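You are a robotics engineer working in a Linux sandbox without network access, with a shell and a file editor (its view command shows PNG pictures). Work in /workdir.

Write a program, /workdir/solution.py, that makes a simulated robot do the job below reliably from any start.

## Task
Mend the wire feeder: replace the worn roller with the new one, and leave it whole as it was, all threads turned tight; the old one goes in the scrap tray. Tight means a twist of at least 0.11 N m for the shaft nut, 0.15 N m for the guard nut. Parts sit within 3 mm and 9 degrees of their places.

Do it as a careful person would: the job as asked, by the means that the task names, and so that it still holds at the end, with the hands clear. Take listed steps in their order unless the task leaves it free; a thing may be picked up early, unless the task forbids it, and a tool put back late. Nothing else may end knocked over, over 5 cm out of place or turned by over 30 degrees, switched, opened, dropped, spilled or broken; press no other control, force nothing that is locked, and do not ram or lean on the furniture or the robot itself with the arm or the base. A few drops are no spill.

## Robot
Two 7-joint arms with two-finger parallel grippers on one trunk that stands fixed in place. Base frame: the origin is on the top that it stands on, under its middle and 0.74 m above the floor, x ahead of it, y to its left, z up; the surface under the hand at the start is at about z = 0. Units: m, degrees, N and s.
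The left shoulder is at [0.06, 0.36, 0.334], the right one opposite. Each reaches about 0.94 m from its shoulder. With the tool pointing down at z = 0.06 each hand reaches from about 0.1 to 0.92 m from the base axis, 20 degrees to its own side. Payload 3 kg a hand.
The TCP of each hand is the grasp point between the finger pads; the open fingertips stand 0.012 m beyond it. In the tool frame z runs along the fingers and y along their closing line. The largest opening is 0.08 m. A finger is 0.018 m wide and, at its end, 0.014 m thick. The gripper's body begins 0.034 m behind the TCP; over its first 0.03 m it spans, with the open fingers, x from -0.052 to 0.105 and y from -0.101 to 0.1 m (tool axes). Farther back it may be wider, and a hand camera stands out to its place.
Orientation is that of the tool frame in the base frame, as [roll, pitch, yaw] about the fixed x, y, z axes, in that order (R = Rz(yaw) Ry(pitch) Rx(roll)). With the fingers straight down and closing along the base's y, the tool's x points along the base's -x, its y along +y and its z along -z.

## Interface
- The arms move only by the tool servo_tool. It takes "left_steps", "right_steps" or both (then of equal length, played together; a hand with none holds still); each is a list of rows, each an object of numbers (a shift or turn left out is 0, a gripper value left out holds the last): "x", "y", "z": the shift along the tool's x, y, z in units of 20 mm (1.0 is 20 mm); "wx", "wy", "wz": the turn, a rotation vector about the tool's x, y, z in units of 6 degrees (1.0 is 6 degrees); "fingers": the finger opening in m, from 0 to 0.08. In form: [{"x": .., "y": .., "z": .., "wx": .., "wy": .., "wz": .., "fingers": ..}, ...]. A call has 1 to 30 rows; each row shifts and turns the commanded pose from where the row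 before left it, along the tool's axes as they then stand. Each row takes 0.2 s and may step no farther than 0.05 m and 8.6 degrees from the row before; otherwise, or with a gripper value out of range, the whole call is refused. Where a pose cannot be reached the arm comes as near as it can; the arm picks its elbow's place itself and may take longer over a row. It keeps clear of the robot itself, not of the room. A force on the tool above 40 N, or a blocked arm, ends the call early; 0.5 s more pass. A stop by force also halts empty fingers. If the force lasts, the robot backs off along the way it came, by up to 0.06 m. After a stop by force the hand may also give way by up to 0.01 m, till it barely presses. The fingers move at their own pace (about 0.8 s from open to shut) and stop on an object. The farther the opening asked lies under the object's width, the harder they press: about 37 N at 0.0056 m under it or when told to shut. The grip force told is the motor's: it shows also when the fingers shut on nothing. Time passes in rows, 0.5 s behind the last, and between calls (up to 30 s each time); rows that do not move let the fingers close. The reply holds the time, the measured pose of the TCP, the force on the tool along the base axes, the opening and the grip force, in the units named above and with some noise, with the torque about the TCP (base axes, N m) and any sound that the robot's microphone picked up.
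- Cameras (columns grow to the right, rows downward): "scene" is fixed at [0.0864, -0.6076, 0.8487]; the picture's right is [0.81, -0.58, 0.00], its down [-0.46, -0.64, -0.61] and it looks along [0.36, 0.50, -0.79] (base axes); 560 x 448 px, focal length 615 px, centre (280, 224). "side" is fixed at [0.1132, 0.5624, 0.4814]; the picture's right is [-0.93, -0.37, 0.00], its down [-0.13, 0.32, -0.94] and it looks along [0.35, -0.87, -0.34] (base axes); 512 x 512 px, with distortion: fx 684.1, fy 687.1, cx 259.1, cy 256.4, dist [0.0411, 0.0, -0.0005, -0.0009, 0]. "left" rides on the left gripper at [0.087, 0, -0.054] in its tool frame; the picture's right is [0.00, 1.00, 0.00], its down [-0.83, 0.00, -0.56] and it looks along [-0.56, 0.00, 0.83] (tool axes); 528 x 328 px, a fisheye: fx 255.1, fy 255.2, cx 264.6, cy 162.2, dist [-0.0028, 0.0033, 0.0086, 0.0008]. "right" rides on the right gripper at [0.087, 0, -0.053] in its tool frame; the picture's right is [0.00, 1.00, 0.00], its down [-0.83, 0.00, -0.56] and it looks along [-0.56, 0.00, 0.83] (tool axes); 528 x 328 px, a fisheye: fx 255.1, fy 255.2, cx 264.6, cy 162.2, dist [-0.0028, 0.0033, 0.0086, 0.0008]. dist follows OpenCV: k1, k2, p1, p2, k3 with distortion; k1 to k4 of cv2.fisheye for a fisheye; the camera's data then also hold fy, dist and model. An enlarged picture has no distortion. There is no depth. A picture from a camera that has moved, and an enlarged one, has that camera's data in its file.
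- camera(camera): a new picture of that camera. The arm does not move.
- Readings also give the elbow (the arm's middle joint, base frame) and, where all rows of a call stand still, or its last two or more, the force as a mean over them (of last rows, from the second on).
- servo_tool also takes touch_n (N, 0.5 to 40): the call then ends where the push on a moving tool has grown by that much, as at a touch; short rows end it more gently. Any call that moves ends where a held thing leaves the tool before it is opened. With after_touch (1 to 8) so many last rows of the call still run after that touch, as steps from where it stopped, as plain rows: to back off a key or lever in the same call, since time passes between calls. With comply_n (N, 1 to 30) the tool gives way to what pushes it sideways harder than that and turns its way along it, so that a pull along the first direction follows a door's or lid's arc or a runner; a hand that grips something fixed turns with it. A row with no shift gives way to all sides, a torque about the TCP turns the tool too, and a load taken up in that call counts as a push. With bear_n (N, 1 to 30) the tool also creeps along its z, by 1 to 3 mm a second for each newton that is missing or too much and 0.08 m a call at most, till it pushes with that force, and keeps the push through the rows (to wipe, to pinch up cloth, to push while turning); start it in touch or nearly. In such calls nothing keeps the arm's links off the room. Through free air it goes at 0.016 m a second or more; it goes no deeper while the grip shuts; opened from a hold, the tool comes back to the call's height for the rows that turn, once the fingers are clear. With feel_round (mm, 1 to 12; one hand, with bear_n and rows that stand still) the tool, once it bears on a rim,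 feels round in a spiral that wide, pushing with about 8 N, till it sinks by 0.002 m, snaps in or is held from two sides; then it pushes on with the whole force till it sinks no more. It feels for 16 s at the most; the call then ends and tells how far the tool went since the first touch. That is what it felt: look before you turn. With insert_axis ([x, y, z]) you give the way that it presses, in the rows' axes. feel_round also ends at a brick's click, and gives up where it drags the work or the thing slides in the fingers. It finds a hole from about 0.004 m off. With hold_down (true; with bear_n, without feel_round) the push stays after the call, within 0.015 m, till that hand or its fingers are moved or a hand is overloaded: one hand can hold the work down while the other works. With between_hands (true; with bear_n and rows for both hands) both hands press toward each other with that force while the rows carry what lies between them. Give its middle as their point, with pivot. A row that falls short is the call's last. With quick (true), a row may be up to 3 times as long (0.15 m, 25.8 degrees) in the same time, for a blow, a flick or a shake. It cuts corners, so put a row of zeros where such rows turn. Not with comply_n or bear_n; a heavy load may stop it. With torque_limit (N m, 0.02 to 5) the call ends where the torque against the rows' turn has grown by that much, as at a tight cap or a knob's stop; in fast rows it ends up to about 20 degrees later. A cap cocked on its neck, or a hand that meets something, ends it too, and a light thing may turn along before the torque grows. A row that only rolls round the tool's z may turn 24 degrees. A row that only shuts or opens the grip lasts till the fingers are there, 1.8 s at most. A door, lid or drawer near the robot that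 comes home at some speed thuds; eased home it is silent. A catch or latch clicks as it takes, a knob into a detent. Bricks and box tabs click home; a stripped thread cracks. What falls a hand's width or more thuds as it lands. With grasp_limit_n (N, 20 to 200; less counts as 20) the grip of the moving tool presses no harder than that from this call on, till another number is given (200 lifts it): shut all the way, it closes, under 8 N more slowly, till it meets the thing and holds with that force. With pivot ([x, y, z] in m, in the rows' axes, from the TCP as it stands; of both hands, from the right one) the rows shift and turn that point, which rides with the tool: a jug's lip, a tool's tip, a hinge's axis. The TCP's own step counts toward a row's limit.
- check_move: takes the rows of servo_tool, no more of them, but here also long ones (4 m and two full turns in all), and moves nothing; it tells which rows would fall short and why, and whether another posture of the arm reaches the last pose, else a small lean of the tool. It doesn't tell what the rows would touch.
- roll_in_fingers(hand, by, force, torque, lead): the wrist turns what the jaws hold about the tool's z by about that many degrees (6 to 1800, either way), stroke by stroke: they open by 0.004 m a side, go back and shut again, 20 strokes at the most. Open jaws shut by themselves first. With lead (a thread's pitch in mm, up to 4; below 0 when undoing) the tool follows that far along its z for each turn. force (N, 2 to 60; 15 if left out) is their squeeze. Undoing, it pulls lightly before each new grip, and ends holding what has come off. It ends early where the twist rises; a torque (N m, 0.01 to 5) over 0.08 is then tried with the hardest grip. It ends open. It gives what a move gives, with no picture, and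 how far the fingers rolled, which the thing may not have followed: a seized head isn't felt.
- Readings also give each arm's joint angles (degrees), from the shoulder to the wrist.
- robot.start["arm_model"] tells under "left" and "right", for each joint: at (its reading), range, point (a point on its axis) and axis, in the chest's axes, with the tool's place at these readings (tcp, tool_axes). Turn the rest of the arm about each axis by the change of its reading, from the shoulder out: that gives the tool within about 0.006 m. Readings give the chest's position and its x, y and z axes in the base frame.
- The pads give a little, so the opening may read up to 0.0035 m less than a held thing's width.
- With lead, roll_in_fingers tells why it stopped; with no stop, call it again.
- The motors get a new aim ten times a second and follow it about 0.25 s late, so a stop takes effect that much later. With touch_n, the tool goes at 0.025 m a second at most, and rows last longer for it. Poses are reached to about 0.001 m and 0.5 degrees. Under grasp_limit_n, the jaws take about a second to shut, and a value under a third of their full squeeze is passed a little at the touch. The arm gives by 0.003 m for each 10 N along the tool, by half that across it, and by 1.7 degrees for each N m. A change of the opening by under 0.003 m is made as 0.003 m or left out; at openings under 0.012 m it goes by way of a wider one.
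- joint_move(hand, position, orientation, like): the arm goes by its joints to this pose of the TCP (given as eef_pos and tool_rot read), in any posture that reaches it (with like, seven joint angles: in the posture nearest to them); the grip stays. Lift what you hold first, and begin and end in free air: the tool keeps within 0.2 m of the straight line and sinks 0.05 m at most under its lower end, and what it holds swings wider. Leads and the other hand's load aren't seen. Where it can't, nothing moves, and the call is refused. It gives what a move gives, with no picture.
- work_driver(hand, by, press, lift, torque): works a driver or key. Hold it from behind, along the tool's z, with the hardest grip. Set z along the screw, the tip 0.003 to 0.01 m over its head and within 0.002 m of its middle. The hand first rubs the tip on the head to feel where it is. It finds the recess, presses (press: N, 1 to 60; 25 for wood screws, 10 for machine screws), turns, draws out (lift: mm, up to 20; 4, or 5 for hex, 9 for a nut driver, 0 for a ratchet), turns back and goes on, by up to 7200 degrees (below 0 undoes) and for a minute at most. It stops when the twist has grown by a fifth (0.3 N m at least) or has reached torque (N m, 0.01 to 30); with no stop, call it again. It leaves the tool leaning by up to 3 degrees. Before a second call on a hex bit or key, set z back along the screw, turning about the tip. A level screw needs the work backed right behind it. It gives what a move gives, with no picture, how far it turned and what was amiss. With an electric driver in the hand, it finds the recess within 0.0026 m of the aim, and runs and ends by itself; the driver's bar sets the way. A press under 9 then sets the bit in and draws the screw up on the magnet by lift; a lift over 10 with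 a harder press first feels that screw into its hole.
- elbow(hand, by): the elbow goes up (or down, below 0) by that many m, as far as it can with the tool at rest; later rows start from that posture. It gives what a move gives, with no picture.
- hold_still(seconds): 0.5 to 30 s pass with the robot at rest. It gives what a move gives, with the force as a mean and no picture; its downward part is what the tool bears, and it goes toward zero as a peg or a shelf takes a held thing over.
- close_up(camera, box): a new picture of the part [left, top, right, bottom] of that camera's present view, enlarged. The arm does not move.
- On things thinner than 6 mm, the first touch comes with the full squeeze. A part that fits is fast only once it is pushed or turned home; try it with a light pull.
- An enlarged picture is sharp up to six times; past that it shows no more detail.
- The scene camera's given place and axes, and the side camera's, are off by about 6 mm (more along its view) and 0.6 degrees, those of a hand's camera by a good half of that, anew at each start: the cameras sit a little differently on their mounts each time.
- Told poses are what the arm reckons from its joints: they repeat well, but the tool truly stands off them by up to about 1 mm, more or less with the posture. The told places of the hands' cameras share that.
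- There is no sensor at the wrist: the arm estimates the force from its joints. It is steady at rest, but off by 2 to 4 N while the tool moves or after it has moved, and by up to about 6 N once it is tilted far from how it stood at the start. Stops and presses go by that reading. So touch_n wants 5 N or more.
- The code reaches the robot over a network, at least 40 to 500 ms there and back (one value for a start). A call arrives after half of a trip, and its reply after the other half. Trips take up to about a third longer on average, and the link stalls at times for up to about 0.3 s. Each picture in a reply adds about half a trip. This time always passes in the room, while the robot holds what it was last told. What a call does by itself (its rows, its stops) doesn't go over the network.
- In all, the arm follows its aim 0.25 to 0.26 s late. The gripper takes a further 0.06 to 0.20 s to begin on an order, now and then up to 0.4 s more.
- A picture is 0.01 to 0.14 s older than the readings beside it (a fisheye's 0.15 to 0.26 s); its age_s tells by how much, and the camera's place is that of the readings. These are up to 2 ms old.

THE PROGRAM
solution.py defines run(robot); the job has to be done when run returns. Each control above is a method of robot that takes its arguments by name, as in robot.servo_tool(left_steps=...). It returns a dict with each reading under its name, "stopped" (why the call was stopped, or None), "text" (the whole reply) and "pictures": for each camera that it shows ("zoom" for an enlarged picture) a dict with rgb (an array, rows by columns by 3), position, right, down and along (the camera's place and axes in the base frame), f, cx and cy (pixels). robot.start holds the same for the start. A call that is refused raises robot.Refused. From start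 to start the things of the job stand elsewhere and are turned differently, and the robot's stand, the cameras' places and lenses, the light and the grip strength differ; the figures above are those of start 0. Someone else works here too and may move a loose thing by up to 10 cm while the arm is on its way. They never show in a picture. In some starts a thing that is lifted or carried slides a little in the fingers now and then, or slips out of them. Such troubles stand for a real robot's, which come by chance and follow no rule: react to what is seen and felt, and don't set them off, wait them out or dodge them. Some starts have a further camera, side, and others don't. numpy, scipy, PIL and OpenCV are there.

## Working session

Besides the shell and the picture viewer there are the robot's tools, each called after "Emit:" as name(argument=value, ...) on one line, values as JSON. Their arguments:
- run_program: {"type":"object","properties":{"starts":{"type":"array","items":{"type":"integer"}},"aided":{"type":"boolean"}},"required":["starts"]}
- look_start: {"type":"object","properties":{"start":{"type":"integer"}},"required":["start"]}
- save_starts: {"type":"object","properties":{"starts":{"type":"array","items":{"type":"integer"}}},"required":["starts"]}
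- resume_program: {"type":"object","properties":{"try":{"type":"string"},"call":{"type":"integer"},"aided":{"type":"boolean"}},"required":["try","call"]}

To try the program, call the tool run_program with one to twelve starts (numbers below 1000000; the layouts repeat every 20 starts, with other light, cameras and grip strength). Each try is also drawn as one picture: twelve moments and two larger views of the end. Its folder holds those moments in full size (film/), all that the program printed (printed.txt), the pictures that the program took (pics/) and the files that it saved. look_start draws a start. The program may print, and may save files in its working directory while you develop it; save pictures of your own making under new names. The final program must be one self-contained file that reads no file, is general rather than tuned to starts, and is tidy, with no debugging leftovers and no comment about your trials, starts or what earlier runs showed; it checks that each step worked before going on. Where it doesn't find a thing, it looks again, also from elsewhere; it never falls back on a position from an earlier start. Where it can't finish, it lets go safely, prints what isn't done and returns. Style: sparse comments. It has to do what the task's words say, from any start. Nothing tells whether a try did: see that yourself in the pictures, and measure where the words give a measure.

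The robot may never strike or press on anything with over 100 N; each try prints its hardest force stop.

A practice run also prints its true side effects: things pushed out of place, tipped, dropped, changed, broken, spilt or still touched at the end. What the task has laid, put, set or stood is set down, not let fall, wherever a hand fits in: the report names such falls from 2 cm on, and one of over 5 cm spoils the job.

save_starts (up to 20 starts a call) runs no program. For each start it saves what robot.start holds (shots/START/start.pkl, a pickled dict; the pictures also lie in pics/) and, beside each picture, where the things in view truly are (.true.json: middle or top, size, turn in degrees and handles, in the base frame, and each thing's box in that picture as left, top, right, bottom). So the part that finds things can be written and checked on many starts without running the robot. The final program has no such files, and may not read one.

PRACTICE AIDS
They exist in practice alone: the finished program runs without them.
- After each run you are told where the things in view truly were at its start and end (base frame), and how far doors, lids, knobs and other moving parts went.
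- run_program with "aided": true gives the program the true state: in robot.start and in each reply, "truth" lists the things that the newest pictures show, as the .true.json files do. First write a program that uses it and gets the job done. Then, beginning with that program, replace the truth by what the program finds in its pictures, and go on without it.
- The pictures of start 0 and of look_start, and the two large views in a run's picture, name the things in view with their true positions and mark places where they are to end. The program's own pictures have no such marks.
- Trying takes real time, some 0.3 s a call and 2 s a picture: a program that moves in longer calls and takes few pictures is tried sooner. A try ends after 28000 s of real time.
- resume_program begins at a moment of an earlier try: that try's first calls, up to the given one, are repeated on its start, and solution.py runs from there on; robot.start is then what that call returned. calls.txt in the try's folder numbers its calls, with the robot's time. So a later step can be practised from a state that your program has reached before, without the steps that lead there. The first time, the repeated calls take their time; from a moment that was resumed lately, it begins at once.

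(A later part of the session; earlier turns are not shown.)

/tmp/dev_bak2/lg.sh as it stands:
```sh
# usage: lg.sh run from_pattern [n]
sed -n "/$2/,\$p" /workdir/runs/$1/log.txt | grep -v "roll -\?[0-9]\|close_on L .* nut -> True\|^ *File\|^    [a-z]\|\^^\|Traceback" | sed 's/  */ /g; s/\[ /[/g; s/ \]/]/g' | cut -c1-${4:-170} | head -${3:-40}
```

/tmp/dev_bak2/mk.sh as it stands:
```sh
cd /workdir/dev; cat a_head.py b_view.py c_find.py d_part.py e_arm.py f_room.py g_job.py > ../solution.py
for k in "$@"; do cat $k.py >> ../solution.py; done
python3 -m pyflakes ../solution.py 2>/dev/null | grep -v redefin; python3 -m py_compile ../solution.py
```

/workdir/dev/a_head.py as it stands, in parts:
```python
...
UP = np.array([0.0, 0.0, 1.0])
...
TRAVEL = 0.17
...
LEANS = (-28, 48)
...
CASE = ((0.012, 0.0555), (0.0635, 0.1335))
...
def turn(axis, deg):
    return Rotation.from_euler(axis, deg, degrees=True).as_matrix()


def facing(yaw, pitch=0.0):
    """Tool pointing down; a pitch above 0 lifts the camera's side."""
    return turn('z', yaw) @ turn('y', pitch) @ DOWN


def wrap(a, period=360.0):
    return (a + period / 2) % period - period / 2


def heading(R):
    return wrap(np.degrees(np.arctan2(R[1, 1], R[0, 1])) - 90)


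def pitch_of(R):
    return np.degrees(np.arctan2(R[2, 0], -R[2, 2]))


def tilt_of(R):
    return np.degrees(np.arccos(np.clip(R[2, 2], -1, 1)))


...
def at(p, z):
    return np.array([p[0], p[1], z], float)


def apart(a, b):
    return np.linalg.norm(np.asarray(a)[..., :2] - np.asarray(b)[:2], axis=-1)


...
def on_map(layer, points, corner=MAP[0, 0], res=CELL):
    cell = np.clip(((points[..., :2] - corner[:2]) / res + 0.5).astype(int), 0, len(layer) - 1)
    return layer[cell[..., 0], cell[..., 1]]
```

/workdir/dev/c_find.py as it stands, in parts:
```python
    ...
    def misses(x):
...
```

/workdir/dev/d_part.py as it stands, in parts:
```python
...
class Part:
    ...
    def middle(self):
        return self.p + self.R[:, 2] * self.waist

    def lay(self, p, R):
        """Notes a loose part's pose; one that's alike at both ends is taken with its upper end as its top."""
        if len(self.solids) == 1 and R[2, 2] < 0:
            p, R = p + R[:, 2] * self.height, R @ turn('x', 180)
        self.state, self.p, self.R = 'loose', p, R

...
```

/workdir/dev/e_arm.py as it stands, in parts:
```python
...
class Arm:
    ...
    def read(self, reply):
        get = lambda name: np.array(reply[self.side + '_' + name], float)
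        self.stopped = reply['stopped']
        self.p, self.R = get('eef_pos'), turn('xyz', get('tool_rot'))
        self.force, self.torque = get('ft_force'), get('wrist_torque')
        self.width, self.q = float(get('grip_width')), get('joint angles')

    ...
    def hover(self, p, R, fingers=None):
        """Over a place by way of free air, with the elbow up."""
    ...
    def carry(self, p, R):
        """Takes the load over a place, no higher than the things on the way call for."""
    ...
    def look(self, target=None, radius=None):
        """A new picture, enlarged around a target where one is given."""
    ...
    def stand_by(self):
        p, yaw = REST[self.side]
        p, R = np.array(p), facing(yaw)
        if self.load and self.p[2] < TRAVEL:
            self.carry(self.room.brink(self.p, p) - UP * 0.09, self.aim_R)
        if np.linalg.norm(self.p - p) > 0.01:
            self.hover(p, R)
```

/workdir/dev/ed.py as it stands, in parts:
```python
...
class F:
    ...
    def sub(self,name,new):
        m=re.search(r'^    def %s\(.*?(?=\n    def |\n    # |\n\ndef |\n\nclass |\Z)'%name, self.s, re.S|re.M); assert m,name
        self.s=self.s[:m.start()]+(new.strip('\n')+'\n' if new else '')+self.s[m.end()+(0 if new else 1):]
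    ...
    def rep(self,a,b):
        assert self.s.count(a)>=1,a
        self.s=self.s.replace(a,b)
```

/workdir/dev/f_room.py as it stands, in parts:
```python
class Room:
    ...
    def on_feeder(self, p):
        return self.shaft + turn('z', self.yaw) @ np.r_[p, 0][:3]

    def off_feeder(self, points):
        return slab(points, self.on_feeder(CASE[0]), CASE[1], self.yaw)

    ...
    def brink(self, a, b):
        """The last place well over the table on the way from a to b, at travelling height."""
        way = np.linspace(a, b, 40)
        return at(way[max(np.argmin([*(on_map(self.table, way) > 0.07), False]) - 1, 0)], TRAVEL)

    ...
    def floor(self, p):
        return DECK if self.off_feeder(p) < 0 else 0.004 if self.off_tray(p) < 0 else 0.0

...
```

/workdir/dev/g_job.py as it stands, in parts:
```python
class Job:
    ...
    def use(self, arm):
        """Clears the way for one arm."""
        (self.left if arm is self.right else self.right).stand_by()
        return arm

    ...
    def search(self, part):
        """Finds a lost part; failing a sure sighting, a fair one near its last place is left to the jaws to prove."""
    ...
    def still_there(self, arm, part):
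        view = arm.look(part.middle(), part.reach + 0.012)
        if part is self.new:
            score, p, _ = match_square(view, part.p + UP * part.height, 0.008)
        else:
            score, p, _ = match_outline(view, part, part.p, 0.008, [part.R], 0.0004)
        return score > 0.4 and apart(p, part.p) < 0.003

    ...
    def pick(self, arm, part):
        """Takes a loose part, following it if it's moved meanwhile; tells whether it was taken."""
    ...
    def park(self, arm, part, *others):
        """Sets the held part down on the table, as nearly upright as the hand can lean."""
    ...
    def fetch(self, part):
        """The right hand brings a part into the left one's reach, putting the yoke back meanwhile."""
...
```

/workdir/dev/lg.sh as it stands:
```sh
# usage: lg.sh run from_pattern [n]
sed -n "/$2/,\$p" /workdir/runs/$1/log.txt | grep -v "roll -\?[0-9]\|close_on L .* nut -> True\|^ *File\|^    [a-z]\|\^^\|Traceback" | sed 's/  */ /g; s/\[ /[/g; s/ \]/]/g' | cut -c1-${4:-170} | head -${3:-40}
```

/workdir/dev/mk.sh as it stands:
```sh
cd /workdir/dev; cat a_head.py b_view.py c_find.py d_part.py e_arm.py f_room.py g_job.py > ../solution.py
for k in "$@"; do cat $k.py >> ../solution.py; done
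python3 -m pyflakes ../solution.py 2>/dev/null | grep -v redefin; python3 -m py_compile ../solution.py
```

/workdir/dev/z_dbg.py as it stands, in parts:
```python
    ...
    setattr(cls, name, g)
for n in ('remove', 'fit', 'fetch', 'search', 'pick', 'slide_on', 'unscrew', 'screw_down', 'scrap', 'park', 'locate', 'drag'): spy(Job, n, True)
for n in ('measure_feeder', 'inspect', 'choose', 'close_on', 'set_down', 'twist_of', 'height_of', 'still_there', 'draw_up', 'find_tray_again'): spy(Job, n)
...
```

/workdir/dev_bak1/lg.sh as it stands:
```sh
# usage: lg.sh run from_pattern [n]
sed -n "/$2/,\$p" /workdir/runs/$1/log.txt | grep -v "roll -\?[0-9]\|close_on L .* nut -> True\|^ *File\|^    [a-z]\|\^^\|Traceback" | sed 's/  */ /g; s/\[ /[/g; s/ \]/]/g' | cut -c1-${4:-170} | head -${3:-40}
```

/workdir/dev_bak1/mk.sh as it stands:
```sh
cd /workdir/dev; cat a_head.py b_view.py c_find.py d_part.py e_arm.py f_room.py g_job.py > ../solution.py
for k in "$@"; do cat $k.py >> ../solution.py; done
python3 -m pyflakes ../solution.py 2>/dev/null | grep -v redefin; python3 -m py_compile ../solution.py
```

```bash
cd /workdir; bash dev/lg.sh 048_start411 "> fit new roller" 30 200; echo ======; bash dev/lg.sh 048_start409 "> remove yoke" 10 200; echo ...; bash dev/lg.sh 048_start409 "> fit yoke" 16 200
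```

```text
 491.8 > fit new roller #254
 491.8 > pick L new roller #254
 491.8 no reach: ow 2, 3, 4 (row 2: the arm would meet the other arm; short by 0.031 m and 14.0 de
 491.8 no reach: ow 2, 3, 4, 5, 6 (row 2: the arm would meet the other arm; short by 0.015 m and 8
 491.8 no reach: ow 2, 3, 4, 5 (row 2: the arm would meet the other arm; short by 0.038 m and 17.0
 491.8 no reach: ow 2, 3, 4, 5, 6 (row 2: the arm would meet the other arm; short by 0.018 m and 1
 491.8 no reach: ow 2, 3, 4, 5 (row 2: the arm would meet the other arm; short by 0.034 m and 13.0
 491.8 no reach: ow 2, 3, 4 (row 2: the arm would meet the other arm; short by 0.021 m and 7.0 deg
 491.8 no reach: ow 2, 3, 4, 5 (row 2: the arm would meet the other arm; short by 0.031 m and 14.0
 491.8 no reach: ow 2, 3, 4, 5 (row 2: the arm would meet the other arm; short by 0.035 m and 16.0
 491.8 no reach: ow 2, 3, 4, 5, 6 (row 2: the arm would meet the other arm; short by 0.014 m and 8
 491.8 no reach: ow 2, 3, 4, 5, 6, 7 (row 2: the arm would meet the other arm; short by 0.01 m and
 491.8 no reach: ow 2, 3, 4, 5, 6 (row 2: the arm would meet the other arm; short by 0.013 m and 7
 491.8 no reach: ow 3 (row 3: the arm would meet the other arm; short by 0.058 m and 16.0 degrees;
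 491.8 no reach: ow 2, 3, 4, 5, 6 (row 2: the arm would meet the other arm; short by 0.019 m and 1
 491.8 choose L [1560] new roller -> None
 491.8 > drag L new roller #267
 491.8 no reach: ow 2, 3, 4, 5, 6 (row 2: the arm would meet the other arm; short by 0.017 m and 1
 491.8 no reach: ow 2, 3, 4, 5 (row 2: the arm would meet the other arm; short by 0.036 m and 16.0
 491.8 no reach: ow 2, 3, 4 (row 2: the arm would meet the other arm; short by 0.027 m and 11.0 de
 491.8 no reach: ow 2, 3, 4, 5 (row 2: the arm would meet the other arm; short by 0.03 m and 13.0 
 491.8 no reach: ow 2, 3, 4 (row 2: the arm would meet the other arm; short by 0.103 m and 23.0 de
 491.8 no reach: ow 2, 3, 4, 5, 6 (row 2: the arm would meet the other arm; short by 0.018 m and 1
 491.8 no reach: ow 2, 3, 4, 5, 6, 7, 8, 9 (row 2: the arm would meet the other arm; short by 0.00
 491.8 no reach: ow 2, 3, 4, 5 (row 2: the arm would meet the other arm; short by 0.034 m and 9.0 
 491.8 no reach: ow 2, 3, 4, 5, 6, 7, 8, 9 (row 2: the arm would meet the other arm; short by 0.00
 491.8 choose L [52] new roller -> None
 491.8 drag -> False | tcp [278.8 -359.3 253.4] F [-1.4 -1.4 -1.2] w 0.0795 | est [211.9 -234.3 0.] -177 t0 loose true ?
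 491.8 > fetch new roller #276
 491.8 > fit yoke #276
======
 208.2 > remove yoke #120
 216.5 swing_to [400. 360. 420.] y-90/p0 -> True | tcp [400.4 361.1 420.] F [-1.4 -0.1 0.7] w 0.0251
 223.7 creep 0.0800 -> False | tcp [394.5 -179.4 79.8] F [0.2 0.4 1.4] w 0.08
 225.2 close_on R yoke -> True | tcp [394.5 -179.4 79.8] F [0.3 0.3 1.4] w 0.0693 | est [394.6 -179.5 45.] -0 t0 held true ?
 229.4 creep 0.1078 -> False | tcp [395.5 -179.6 107.9] F [0.1 0.5 -1.9] w 0.0693
 229.4 draw_up R yoke -> None | tcp [395.5 -179.6 107.9] F [0.1 0.5 -1.9] w 0.0693 | est [394.6 -179.5 45.] -0 t0 held true ?
 242.1 swing_to [344.1 -416.7 220.] y-0/p-0 -> True | tcp [343.8 -416.5 219.9] F [0.7 0.4 0.4] w 0.0693
 243.4 carry [344.1 -416.7 80.] y-0/p-0 -> True | tcp [344.1 -416.2 169.7] F [-0.1 1.5 -1.4] w 0.0693
 247.0 > remove shaft nut #140
 247.0 > unscrew L shaft nut #140
...
 725.4 > fit yoke #432
 730.8 > slide_on R yoke #434
 730.8 choose R [1] yoke -> ([394.5 -179.5 79.8] y-0/p-0 0.0780)
 732.9 #436 servo_tool STOP stopped in row 6 (right hand): the held thing left the tool; the commanded pose is now the measured one
 734.5 SLIP yoke [396.9 -556.7 135.3]
 734.5 > search yoke #437
 734.5 > locate yoke [396.9 -556.7 135.3] 0.0407 #437
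 736.3 locate -> (-1.0000 None None) | est [396.9 -556.7 135.3] -0 t0 lost true ?
 745.0 swing_to [220. -150. 341.6] y0/p0 -> True | tcp [219.5 -149.4 341.9] F [0.5 5. -2.] w 0.0796
 755.4 > locate yoke [234. -162. 0.] 0.0307 #451
 770.7 fit_pose 3 views 0.25 [241. -143. 46.1] t91 true ?
 770.7 locate -> (-0.2072 [225.6 -141.4 46.4] y-2/p-86) | est [396.9 -556.7 135.3] -0 t0 lost true ?
 770.7 > locate yoke [242. -82. 0.] 0.0307 #463
 794.8 fit_pose 3 views 0.31 [257.9 -79.3 25.7] t24 true ?
 794.8 locate -> (-0.1510 [264.3 -79.4 11.5] y180/p-156) | est [396.9 -556.7 135.3] -0 t0 lost true ?
 794.8 > locate yoke [466. -358. 0.] 0.0307 #475
```

View /workdir/runs/048_start411/film.png

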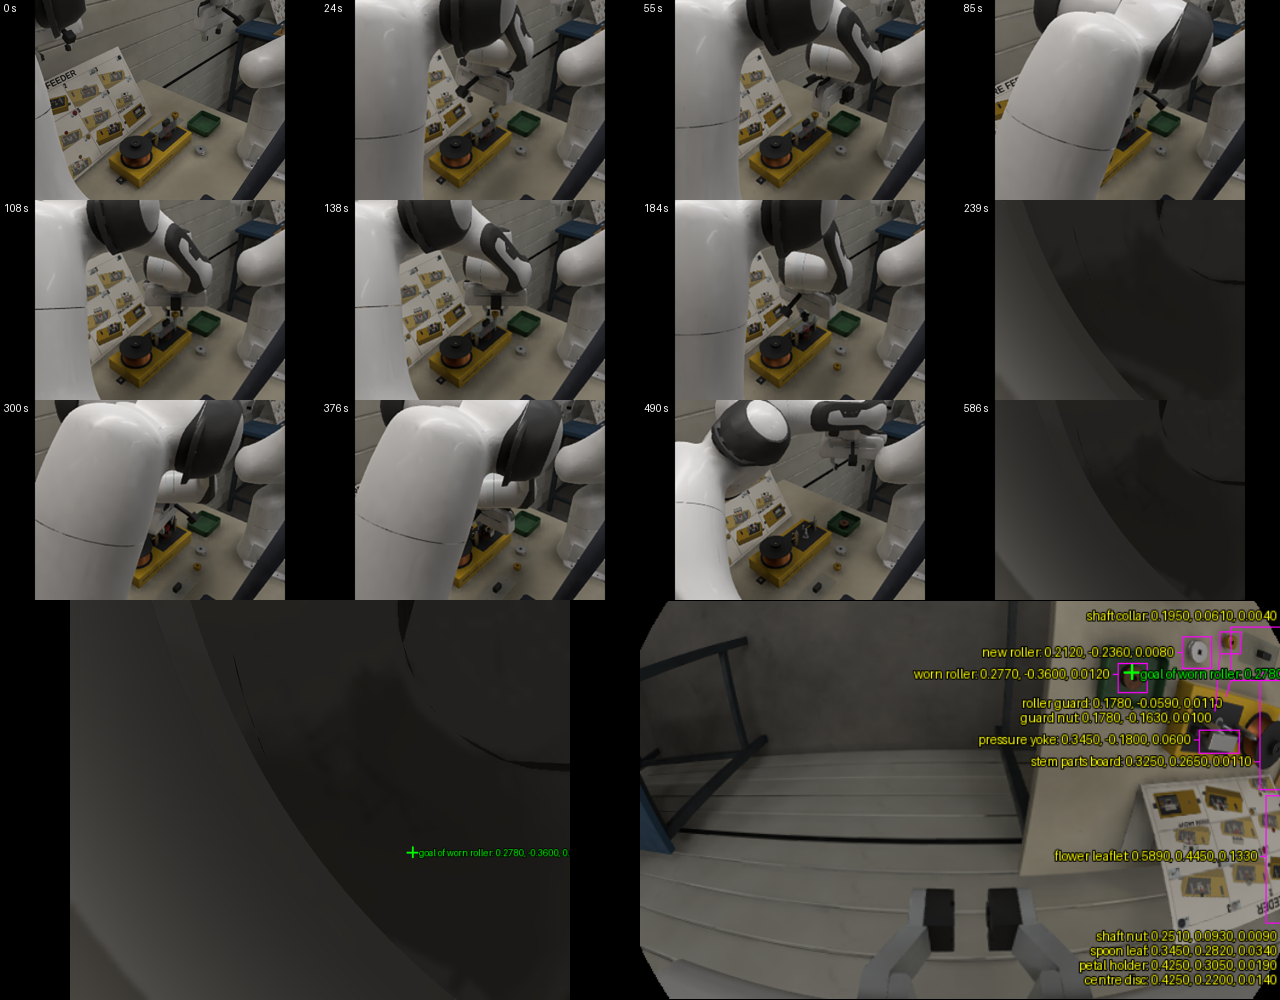

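```bash
cd /workdir; python3 - <<'E'
import glob,re,collections
jobs=0; cnt=collections.Counter()
for f in sorted(glob.glob('runs/*/log.txt')):
    L=open(f).read().split('\n')
    if not any('> remove yoke' in l for l in L): continue
    jobs+=1; inj=False
    for i,l in enumerate(L):
        if 'INJECT' in l: inj=True
        if 'SLIP' in l:
            if not inj:
                name=re.search(r'SLIP ([a-z ]+) \[',l).group(1); cnt[name]+=1
                if name=='yoke':
                    ctx=[x for x in L[:i] if '> remove' in x or '> fit' in x][-1]
                    print(f.split('/')[1], re.sub(' +',' ',l), '|', re.sub(' +',' ',ctx), '|', open(f.replace('log.txt','printed.txt')).read().strip()[-70:])
            inj=False
print(jobs,cnt)
E
sed -n '/> fetch new roller/,$p' runs/048_start411/log.txt | grep -v "^ *File\|^    [a-z]" | cut -c1-150 | head -24
```

```text
033_start122  353.2 SLIP yoke [ 396.5 -231.1 69.8] |  341.7 > remove yoke #165 |  reach; slip guard nut from z150 to [-108  157  -89] tilt 0; DONE [15]
033_start122  464.1 SLIP yoke [ 396.3 -231.1 71.8] |  452.7 > remove yoke #221 |  reach; slip guard nut from z150 to [-108  157  -89] tilt 0; DONE [15]
033_start126  257.4 SLIP yoke [ 396. -131.1 143.9] |  247.8 > fit yoke #144 |  yoke from z143 to [-149   51  -31] tilt 58; FAIL Stuck('odd landing')
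033_start130  370.7 SLIP yoke [ 397. -129.9 63.9] |  361.6 > remove yoke #207 | slip yoke from z63 to [ 0  0 15] tilt 0; DONE [15]
043_start271  980.4 SLIP yoke [ 344.1 -180.6 71.1] |  888.3 > fit yoke #586 |  18] t178; found guard nut [-148   48    6] t59; The feeder is mended.
043_start275  681.9 SLIP yoke [ 382.9 -500.9 126.7] |  659.2 > fit yoke #351 | ar, fit the shaft nut, fit the yoke, fit the guard, fit the guard nut.
048_start409  734.5 SLIP yoke [ 396.9 -556.7 135.3] |  725.4 > fit yoke #432 | ut of reach. Not done: fit the yoke, fit the guard, fit the guard nut.
91 Counter({'guard nut': 9, 'new roller': 9, 'yoke': 7, 'shaft nut': 4, 'collar': 4, 'worn roller': 3, 'guard': 1})
 491.8   > fetch new roller #276
 491.8    > fit yoke #276
 519.5     swing_to [400. 360. 420.] y-90/p0 -> True | tcp [399.6 360.5 419.5] F [ 0.2  0.1 -0.6] w 0.0795
 519.5     > slide_on R yoke #280
 519.5      choose R [1] yoke -> ([ 345.2 -179.2   79.7] y-0/p0 0.0780)
 528.5       swing_to [ 321.5 -416.2  220. ] y0/p0 -> True | tcp [ 321.4 -416.   220.2] F [ 0.4 -1.6 -0.2] w 0.0694
 544.5       swing_to [ 346.2 -179.2  220. ] y-0/p0 -> True | tcp [ 345.6 -179.4  219.9] F [ 2.1 -0.5 -1.4] w 0.0691
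 545.8      carry [ 346.2 -179.2  111.7] y-0/p0 -> True | tcp [ 345.7 -179.6  169.2] F [-0.4  0.4 -0.9] w 0.0691
 549.9      creep 0.1007 -> False | tcp [ 346.4 -179.4  101.2] F [-0.5 -1.6 -3.2] w 0.0691
 552.4      creep 0.0757 -> True | tcp [ 345.4 -179.3  100.8] F [ 0.7 -0.4 -0.3] w 0.0691
 556.1         #299 servo_tool STOP stopped in row 5 (right hand): it sank and bears again, or is held from two sides; the commanded pose is now the m
 556.1     slide_on -> True | tcp [ 345.4 -180.7   83.8] F [ 1.4 -0.6  0.7] w 0.0691 | est [ 344.7 -179.2   45. ] -0 t0 held true ?
 563.1      creep 0.0980 -> False | tcp [ 344.8 -179.1   97.8] F [ 1.  -0.4 -0.7] w 0.0
 566.8      creep 0.0830 -> True | tcp [ 344.4 -179.2   87.6] F [1.  0.5 0.1] w 0.0
 568.6     height_of R yoke -> -0.0004 | tcp [ 345.  -178.7  170.3] F [ 0.3 -0.6 -1.7] w 0.0 | est [ 344.7 -179.2   45. ] -0 t0 seated true ?
 568.6    > pick R new roller #306
 568.6         no reach: row 7, 8, 9 (row 7: joint 4, 7 at its end (1 is at the shoulder); short by 0.02 m
 568.6         no reach: row 7, 8, 9, 10 (row 7: joint 4, 7 at its end (1 is at the shoulder); short by 0.
 568.6         no reach: row 2, 3, 4 (row 2: joint 2, 4 at its end (1 is at the shoulder); short by 0.02 m
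 568.6         no reach: row 2, 3, 4 (row 2: joint 2, 4 at its end (1 is at the shoulder); short by 0.026 
 568.6         no reach: row 2, 3, 4 (row 2: joint 2, 4 at its end (1 is at the shoulder); short by 0.013 
 568.6         no reach: row 4, 5, 6, 7, 8 (row 4: joint 2, 4 at its end (1 is at the shoulder); short by 
 568.6         no reach: row 3, 4, 5 (row 3: joint 2, 4 at its end (1 is at the shoulder); short by 0.008 
 568.6         no reach: row 2, 3, 4 (row 2: joint 2, 4 at its end (1 is at the shoulder); short by 0.01 m
```

```bash
cd /workdir; python3 dev/t/spots.py
```

```text
(no output)
```

View /workdir/m1.png

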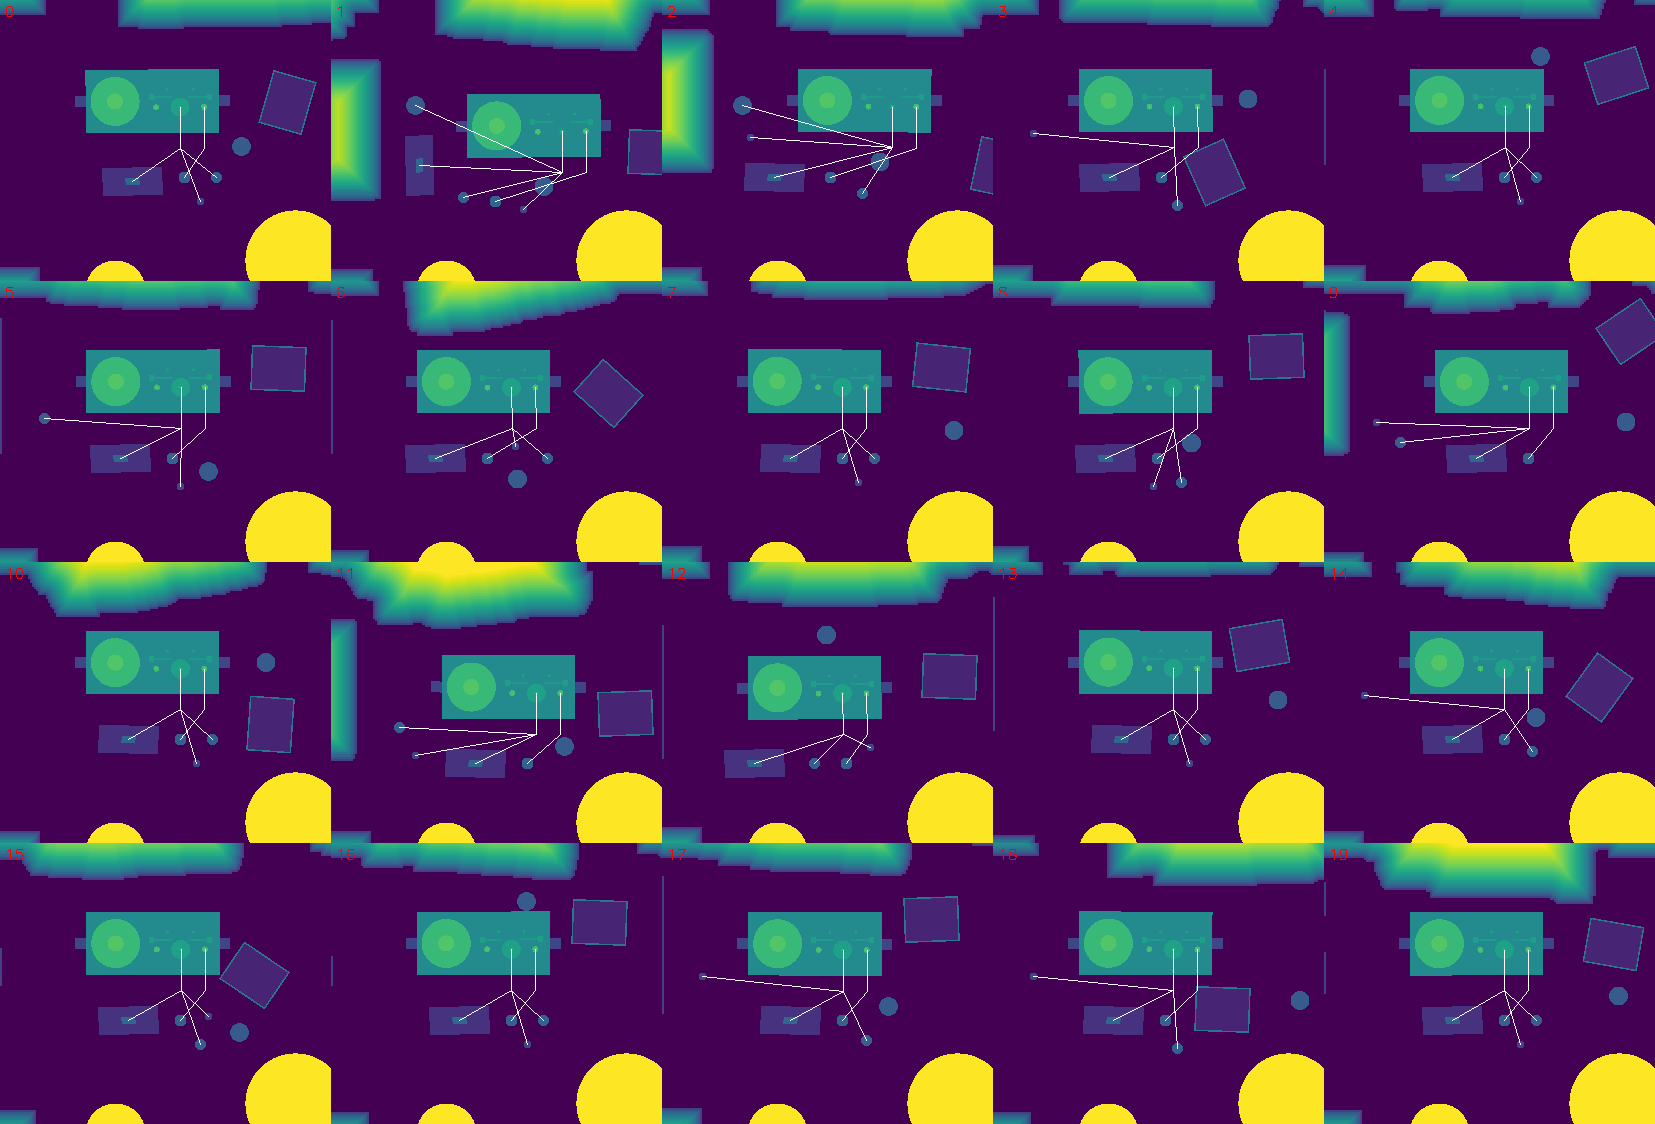

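```bash
cd /workdir; rm -rf /tmp/dev_bak3; cp -r dev /tmp/dev_bak3; grep -h "yoke" runs/*/log.txt | grep -o "true \[[^]]*\] y[-0-9.]* t[0-9]*" | awk '{gsub(/[\[\]]/," "); print $4, $6}' | sort | uniq -c | sort -k1 -n -r | head -12; cat dev/ed.py
python3 - <<'E'
import sys
sys.path.insert(0,'/workdir/dev'); from ed import F
with F('a_head') as f:
    f.rep('The left hand works; the right one holds the yoke.', "The left hand works; the right one helps where it can't reach.")
with F('d_part') as f:
    f.rep("period=1, plan=None, tight=None, clear=()):", "period=1, plan=None, tight=None, clear=(), recline=0):")
    f.rep("""        self.points = np.concatenate(self.solids)
""", """        self.points, self.repose = np.concatenate(self.solids), turn('y', -recline)
""")
    f.rep("0.069, 180, (0.015, 0.035)),", "0.069, 180, (0.015, 0.035), recline=58),")
    f.rep('''"""A part and where it is. Its frame stands at its foot; the jaws pinch it at its waist."""''',
          '''"""A part and where it is. Its frame stands at its foot; it's pinched at its waist; repose is how it rests on a table."""''')
with F('e_arm') as f:
    f.rep("""        if self.p[2] > 2 * TRAVEL:
            self.hover(self.room.brink(p, self.p), self.aim_R)
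""", "")
    f.rep("""        if self.load and self.p[2] < TRAVEL:
            self.carry(self.room.brink(self.p, p) - UP * 0.09, self.aim_R)
""", "")
with F('f_room') as f:
    f.rep('''    def brink(self, a, b):
        """The last place well over the table on the way from a to b, at travelling height."""
        way = np.linspace(a, b, 40)
        return at(way[max(np.argmin([*(on_map(self.table, way) > 0.07), False]) - 1, 0)], TRAVEL)

''', '')
    f.rep("x < 0.01 and not beyond", "x < 0.035 and not beyond")
with F('g_job') as f:
    f.sub('use', '''    def use(self, arm):
        """Clears the way for one arm, and gives its hand room to turn."""
        other = self.left if arm is self.right else self.right
        other.stand_by()
        if self.room.table is not None and not arm.load and apart(arm.p, other.base) < 0.27:
            arm.hover(self.room.on_feeder((*CASE[0], arm.p[2])), arm.aim_R)
        return arm
''')
    f.rep("""                upright = wrap(pitch, 180) if len(part.solids) == 1 else pitch
""", """                upright = wrap(pitch, 180) if len(part.solids) == 1 else pitch
                laid = pitch_of(part.repose @ facing(a, upright))
""")
    f.rep("abs(upright - np.clip(upright, *LEANS)) / 4 + abs(upright) / (5 if part is self.yoke else 30)",
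          "abs(laid - np.clip(laid, *LEANS)) / 4 + abs(upright) / 30")
    f.rep("""                if not stands and lean < 25:
""", """                if not stands and lean < 25:
""")
    f.rep("""        if tilt_of(part.R) < 5 and part is not self.yoke:
            part.lay(at(part.p, self.room.floor(part.p)), turn('z', heading(part.R)))
        else:
            self.search(part)
""", """        if tilt_of(part.R @ part.repose.T) > 5:
            self.search(part)
        elif part is not self.yoke:
            part.lay(at(part.p, self.room.floor(part.p)), turn('z', heading(part.R)))
""")
    f.rep('''        """Sets the held part down on the table, as nearly upright as the hand can lean."""
        upright = pitch_of(part.twist.T)
''', '''        """Sets the held part down on the table, as nearly in its repose as the hand can lean."""
        best = pitch_of(part.repose @ part.twist.T)
''')
    f.rep("sorted({np.clip(upright, *np.multiply(LEANS, k)) for k in (1, 0.7, 0.4, 0)}, key=lambda a: abs(a - upright))",
          "sorted({np.clip(best, *np.multiply(LEANS, k)) for k in (1, 0.7, 0.4, 0)}, key=lambda a: abs(a - best))")
    f.rep("""            except OutOfReach:
                self.fetch(part)
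""", """            except OutOfReach:
                if self.pick(self.right, part):
                    self.park(self.right, part, self.left)
""")
    f.sub('fetch', '')
    f.rep("""        arm = self.use(self.right if part is self.yoke else self.left)
        for _ in range(5):
            if part.state == 'seated':
                (self.unscrew if part.tight else self.lift_off)(arm, part)
            elif part.state == 'loose' and self.room.off_feeder(part.middle()) < 0:
""", """        arm = self.use(self.left)
        for _ in range(5):
            if part.state == 'seated' and part is not self.yoke:
                (self.unscrew if part.tight else self.lift_off)(arm, part)
            elif part.state != 'held' and self.room.off_feeder(part.middle()) < 0:
""")
    f.rep("""        elif part is self.yoke:
            arm.stand_by()
""", "")
    f.rep("arm = self.use(self.right if self.right.load is part else self.left)", "arm = self.use(self.left)")
    f.rep("self.park(arm, part, self.left)\n                continue", "self.park(arm, part)\n                continue")
E
sed -i "s/'remove', 'fit', 'fetch', /'remove', 'fit', /" dev/z_dbg.py; bash dev/mk.sh; grep -n "def fit(" -B8 dev/g_job.py | head -14
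```

```text
    283 60 t0
     44 150 t0
     34 15 t0
     28 10 t58
     26 89 t0
     26 88 t0
     24 151 t0
      5 60 t2
      4 15 t180
      3 89 t1
      2 67 t6
      2 61 t0
import re
class F:
    def __init__(self,n): self.p='/workdir/dev/%s.py'%n; self.s=open(self.p).read()
    def __enter__(self): return self
    def __exit__(self,t,*a):
        if t is None: open(self.p,'w').write(self.s)
    def sub(self,name,new):
        m=re.search(r'^    def %s\(.*?(?=\n    def |\n    # |\n\ndef |\n\nclass |\Z)'%name, self.s, re.S|re.M); assert m,name
        self.s=self.s[:m.start()]+(new.strip('\n')+'\n' if new else '')+self.s[m.end()+(0 if new else 1):]
    def fn(self,name,new):
        m=re.search(r'^def %s\(.*?(?=\n\n\S|\Z)'%name, self.s, re.S|re.M); assert m,name
        self.s=self.s[:m.start()]+new.strip('\n')+'\n'+self.s[m.end():]
    def rep(self,a,b):
        assert self.s.count(a)>=1,a
        self.s=self.s.replace(a,b)
606-            try:
607-                self.scrap(arm, part)
608-            except OutOfReach:
609-                if arm.load:
610-                    self.park(arm, part, self.right)
611-        elif arm.load:
612-            self.park(arm, part)
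613-
614:    def fit(self, part):
```

```bash
cd /workdir; python3 - <<'E'
import sys
sys.path.insert(0,'/workdir/dev'); from ed import F
with F('g_job') as f:
    f.rep("cost += abs(laid - np.clip(laid, *LEANS)) / 4 + abs(upright) / 30",
          "cost += (abs(laid - np.clip(laid, *LEANS)) / 4 + abs(upright) / 30) * (4 if part is self.yoke else 1)")
    f.rep("""        view = arm.look(part.middle(), part.reach + 0.012)
        if part is self.new:
""", """        view = arm.look(part.middle(), part.reach + 0.012)
        if part is self.yoke:
            return np.mean(view.misses(part, part.p[None], part.R[None]) < 0.002) > 0.0
        if part is self.new:
""")
    f.rep("""        checked = any(np.linalg.norm(p - q) < 0.006 for q, _ in self.tried)
        if checked or not part.stands() or self.still_there(arm, part):
""", """        checked = any(np.linalg.norm(p - q) < 0.006 for q, _ in self.tried)
        if checked or not part.rests() or self.still_there(arm, part):
""")
with F('d_part') as f:
    f.rep("""    def stands(self):
""", """    def rests(self):
        return self.state == 'loose' and tilt_of(self.R @ self.repose.T) < 5 and self.p[2] < 0.01

    def stands(self):
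""")
E
bash dev/mk.sh z_dbg
```

```text
(no output)
```

Emit:
run_program(starts=[411,409,401,406], aided=true)

```text
start 411: the program ran to its end; ended at 1492 s after 742 calls; force stops 11, the hardest at 40 N; side effects: none; picture: runs/049_start411/film.png
truly, at the start (base frame, m): new roller middle [0.212, -0.236, 0.008], turned -175.0 degrees; shaft collar middle [0.318, -0.18, 0.069], turned -90.0 degrees; pressure yoke middle [0.345, -0.18, 0.06], turned -90.0 degrees; roller guard middle [0.318, -0.18, 0.106], turned -90.0 degrees; shaft nut middle [0.318, -0.18, 0.082], turned -90.0 degrees; guard nut middle [0.318, -0.228, 0.109], turned -90.0 degrees; worn roller middle [0.318, -0.18, 0.057], turned -90.0 degrees; scrap top [0.278, -0.36, 0.004], turned 91.0 degrees; feeder leaflet middle [0.548, -0.065, 0.133], turned -84.0 degrees; scrap tray middle [0.278, -0.36, 0.015], turned 91.0 degrees; spool nut middle [0.33, -0.05, 0.098], turned -90.0 degrees; wire spool middle [0.33, -0.05, 0.068], turned -90.0 degrees; centre disc middle [0.425, 0.22, 0.014], turned 90.0 degrees
truly, at the end (base frame, m): new roller middle [0.318, -0.18, 0.057], turned 90.0 degrees; shaft collar middle [0.319, -0.18, 0.069], turned -91.0 degrees; pressure yoke middle [0.234, 0.113, 0.015], turned -179.0 degrees; roller guard middle [0.179, -0.059, 0.011], turned -90.0 degrees; shaft nut middle [0.318, -0.18, 0.082], turned -94.0 degrees; guard nut middle [0.179, -0.163, 0.01], turned 176.0 degrees; worn roller middle [0.276, -0.36, 0.012], turned -145.0 degrees; scrap top [0.278, -0.36, 0.004], turned 91.0 degrees; flower leaflet middle [0.589, 0.445, 0.133], turned -90.0 degrees; spoon leaf middle [0.345, 0.282, 0.034], turned -90.0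 degrees; petal holder middle [0.425, 0.305, 0.019], turned -90.0 degrees; spoon leaf middle [0.275, 0.282, 0.034], turned -90.0 degrees; flower stand middle [0.31, 0.445, 0.095], turned -90.0 degrees; centre disc middle [0.425, 0.22, 0.014], turned 90.0 degrees; stem parts board middle [0.325, 0.265, 0.011], turned -90.0 degrees; spoon petal middle [0.413, 0.59, 0.049], turned 0.0 degrees
slip yoke z135; found yoke [109 -20  14] t89; found worn roller [ -41 -180    4] t0; found yoke [ 82 -69  13] t87; found yoke [-127  250   14] t89; found yoke [-62 286  14] t91; found yoke [-59 325  31] t173; found yoke [-147  250   30] t177; found yoke [-85 302  32] t177; found yoke [-76 301  31] t178; found yoke [-144  249   30] t176; found yoke [-85 292  32] t176; Stopped: the yoke does not go on. Not done: fit the yoke, fit the guard, fit the guard nut.

start 409: the program ran to its end; ended at 935 s after 572 calls; force stops 0; side effects: none; picture: runs/049_start409/film.png
truly, at the start (base frame, m): new roller middle [0.299, -0.373, 0.008], turned -8.0 degrees; shaft collar middle [0.368, -0.18, 0.069], turned -90.0 degrees; pressure yoke middle [0.395, -0.18, 0.06], turned -90.0 degrees; roller guard middle [0.368, -0.18, 0.106], turned -90.0 degrees; shaft nut middle [0.368, -0.18, 0.082], turned -90.0 degrees; guard nut middle [0.368, -0.228, 0.109], turned -90.0 degrees; worn roller middle [0.368, -0.18, 0.057], turned -90.0 degrees; scrap top [0.482, -0.386, 0.004], turned -58.0 degrees; spool nut middle [0.38, -0.05, 0.098], turned -90.0 degrees; scrap tray middle [0.482, -0.386, 0.015], turned -58.0 degrees; feeder leaflet middle [0.611, -0.084, 0.133], turned -88.0 degrees; wire spool middle [0.38, -0.05, 0.068], turned -90.0 degrees; centre disc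 middle [0.475, 0.22, 0.014], turned 90.0 degrees
truly, at the end (base frame, m): new roller middle [0.368, -0.18, 0.057], turned 91.0 degrees; shaft collar middle [0.368, -0.18, 0.069], turned -90.0 degrees; pressure yoke middle [0.395, -0.18, 0.06], turned -90.0 degrees; roller guard middle [0.368, -0.18, 0.106], turned -90.0 degrees; shaft nut middle [0.368, -0.18, 0.082], turned 149.0 degrees; guard nut middle [0.368, -0.228, 0.108], turned 131.0 degrees; worn roller middle [0.478, -0.382, 0.012], turned -60.0 degrees; scrap top [0.482, -0.386, 0.004], turned -58.0 degrees; spoon leaf middle [0.395, 0.282, 0.034], turned -90.0 degrees; spoon leaf middle [0.325, 0.282, 0.034], turned -90.0 degrees; petal holder middle [0.475, 0.305, 0.019], turned -90.0 degrees; stem sleeve middle [0.265, 0.32, 0.028], turned 90.0 degrees; flower stand middle [0.36, 0.445, 0.095], turned -90.0 degrees; flower leaflet middle [0.639, 0.445, 0.133], turned -90.0 degrees; stem sleeve middle [0.265, 0.265, 0.028], turned 90.0 degrees; stem parts board middle [0.375, 0.265, 0.011], turned -90.0 degrees
found worn roller [ 108 -201    4] t0; slip shaft nut z61; found shaft nut [-119  156    4] t5; The feeder is mended.

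start 401: the program ran to its end; ended at 1048 s after 524 calls; force stops 0; side effects: none; picture: runs/049_start401/film.png
truly, at the start (base frame, m): new roller middle [0.208, -0.195, 0.008], turned -112.0 degrees; shaft collar middle [0.318, -0.23, 0.069], turned -90.0 degrees; pressure yoke middle [0.345, -0.23, 0.06], turned -90.0 degrees; roller guard middle [0.318, -0.23, 0.106], turned -90.0 degrees; shaft nut middle [0.318, -0.23, 0.082], turned -90.0 degrees; guard nut middle [0.318, -0.278, 0.109], turned -90.0 degrees; worn roller middle [0.318, -0.23, 0.057], turned -90.0 degrees; scrap top [0.273, -0.419, 0.004], turned -93.0 degrees; feeder leaflet middle [0.58, -0.18, 0.133], turned -94.0 degrees; spool nut middle [0.33, -0.1, 0.098], turned -90.0 degrees; wire spool middle [0.33, -0.1, 0.068], turned -90.0 degrees; scrap tray middle [0.273, -0.419, 0.015], turned -93.0 degrees; centre disc middle [0.425, 0.17, 0.014], turned 90.0 degrees
truly, at the end (base frame, m): new roller middle [0.318, -0.23, 0.057], turned -92.0 degrees; shaft collar middle [0.317, -0.229, 0.069], turned -90.0 degrees; pressure yoke middle [0.449, -0.194, 0.01], turned -58.0 degrees; roller guard middle [0.249, 0.053, 0.011], turned 0.0 degrees; shaft nut middle [0.318, -0.23, 0.082], turned 180.0 degrees; guard nut middle [0.177, -0.097, 0.01], turned -91.0 degrees; worn roller middle [0.37, 0.062, 0.008], turned -135.0 degrees; scrap top [0.273, -0.419, 0.004], turned -93.0 degrees; flower leaflet middle [0.589, 0.395, 0.133], turned -90.0 degrees; spoon petal middle [0.413, 0.54, 0.049], turned 0.0 degrees; spoon leaf middle [0.345, 0.232, 0.034], turned -90.0 degrees; spoon petal middle [0.323, 0.54, 0.049], turned 0.0 degrees; flower stand middle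 [0.31, 0.395, 0.095], turned -90.0 degrees; petal holder middle [0.425, 0.255, 0.019], turned -90.0 degrees; scrap tray middle [0.273, -0.419, 0.015], turned -93.0 degrees; spoon leaf middle [0.275, 0.232, 0.034], turned -90.0 degrees
found yoke [141  45   1] t59; Stopped: the yoke is out of reach. Not done: fit the yoke, fit the guard, fit the guard nut, put the worn roller in the tray.

start 406: the program ran to its end; ended at 804 s after 496 calls; force stops 0; side effects: none; picture: runs/049_start406/film.png
truly, at the start (base frame, m): new roller middle [0.185, -0.142, 0.008], turned -163.0 degrees; shaft collar middle [0.368, -0.13, 0.069], turned -90.0 degrees; pressure yoke middle [0.395, -0.13, 0.06], turned -90.0 degrees; roller guard middle [0.368, -0.13, 0.106], turned -90.0 degrees; shaft nut middle [0.368, -0.13, 0.082], turned -90.0 degrees; guard nut middle [0.368, -0.178, 0.109], turned -90.0 degrees; worn roller middle [0.368, -0.13, 0.057], turned -90.0 degrees; scrap top [0.357, -0.325, 0.004], turned 48.0 degrees; feeder leaflet middle [0.587, -0.114, 0.133], turned -77.0 degrees; spool nut middle [0.38, 0.0, 0.098], turned -90.0 degrees; wire spool middle [0.38, 0.0, 0.068], turned -90.0 degrees; scrap tray middle [0.357, -0.325, 0.015], turned 48.0 degrees; centre disc middle [0.475, 0.27, 0.014], turned 90.0 degrees; petal holder middle [0.475, 0.355, 0.019], turned -90.0 degrees
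truly, at the end (base frame, m): new roller middle [0.368, -0.13, 0.057], turned -88.0 degrees; shaft collar middle [0.368, -0.13, 0.069], turned -101.0 degrees; pressure yoke middle [0.213, -0.162, 0.01], turned -89.0 degrees; roller guard middle [0.226, 0.022, 0.011], turned -90.0 degrees; shaft nut middle [0.368, -0.13, 0.082], turned 155.0 degrees; guard nut middle [0.226, -0.082, 0.01], turned -94.0 degrees; worn roller middle [0.357, -0.326, 0.012], turned 137.0 degrees; scrap top [0.357, -0.325, 0.004], turned 48.0 degrees; spoon leaf middle [0.395, 0.332, 0.034], turned -90.0 degrees; spoon leaf middle [0.325, 0.332, 0.034], turned -90.0 degrees; petal holder middle [0.475, 0.355, 0.019], turned -90.0 degrees; stem sleeve middle [0.265, 0.37, 0.028], turned 90.0 degrees; stem sleeve middle [0.265, 0.315, 0.028], turned 90.0 degrees; stem parts board middle [0.375, 0.315, 0.011], turned -90.0 degrees; centre disc middle [0.475, 0.27, 0.014], turned 90.0 degrees; stem sleeve middle [0.265, 0.26, 0.028], turned 90.0 degrees
Stopped: the yoke does not go on. Not done: fit the yoke, fit the guard, fit the guard nut.
```

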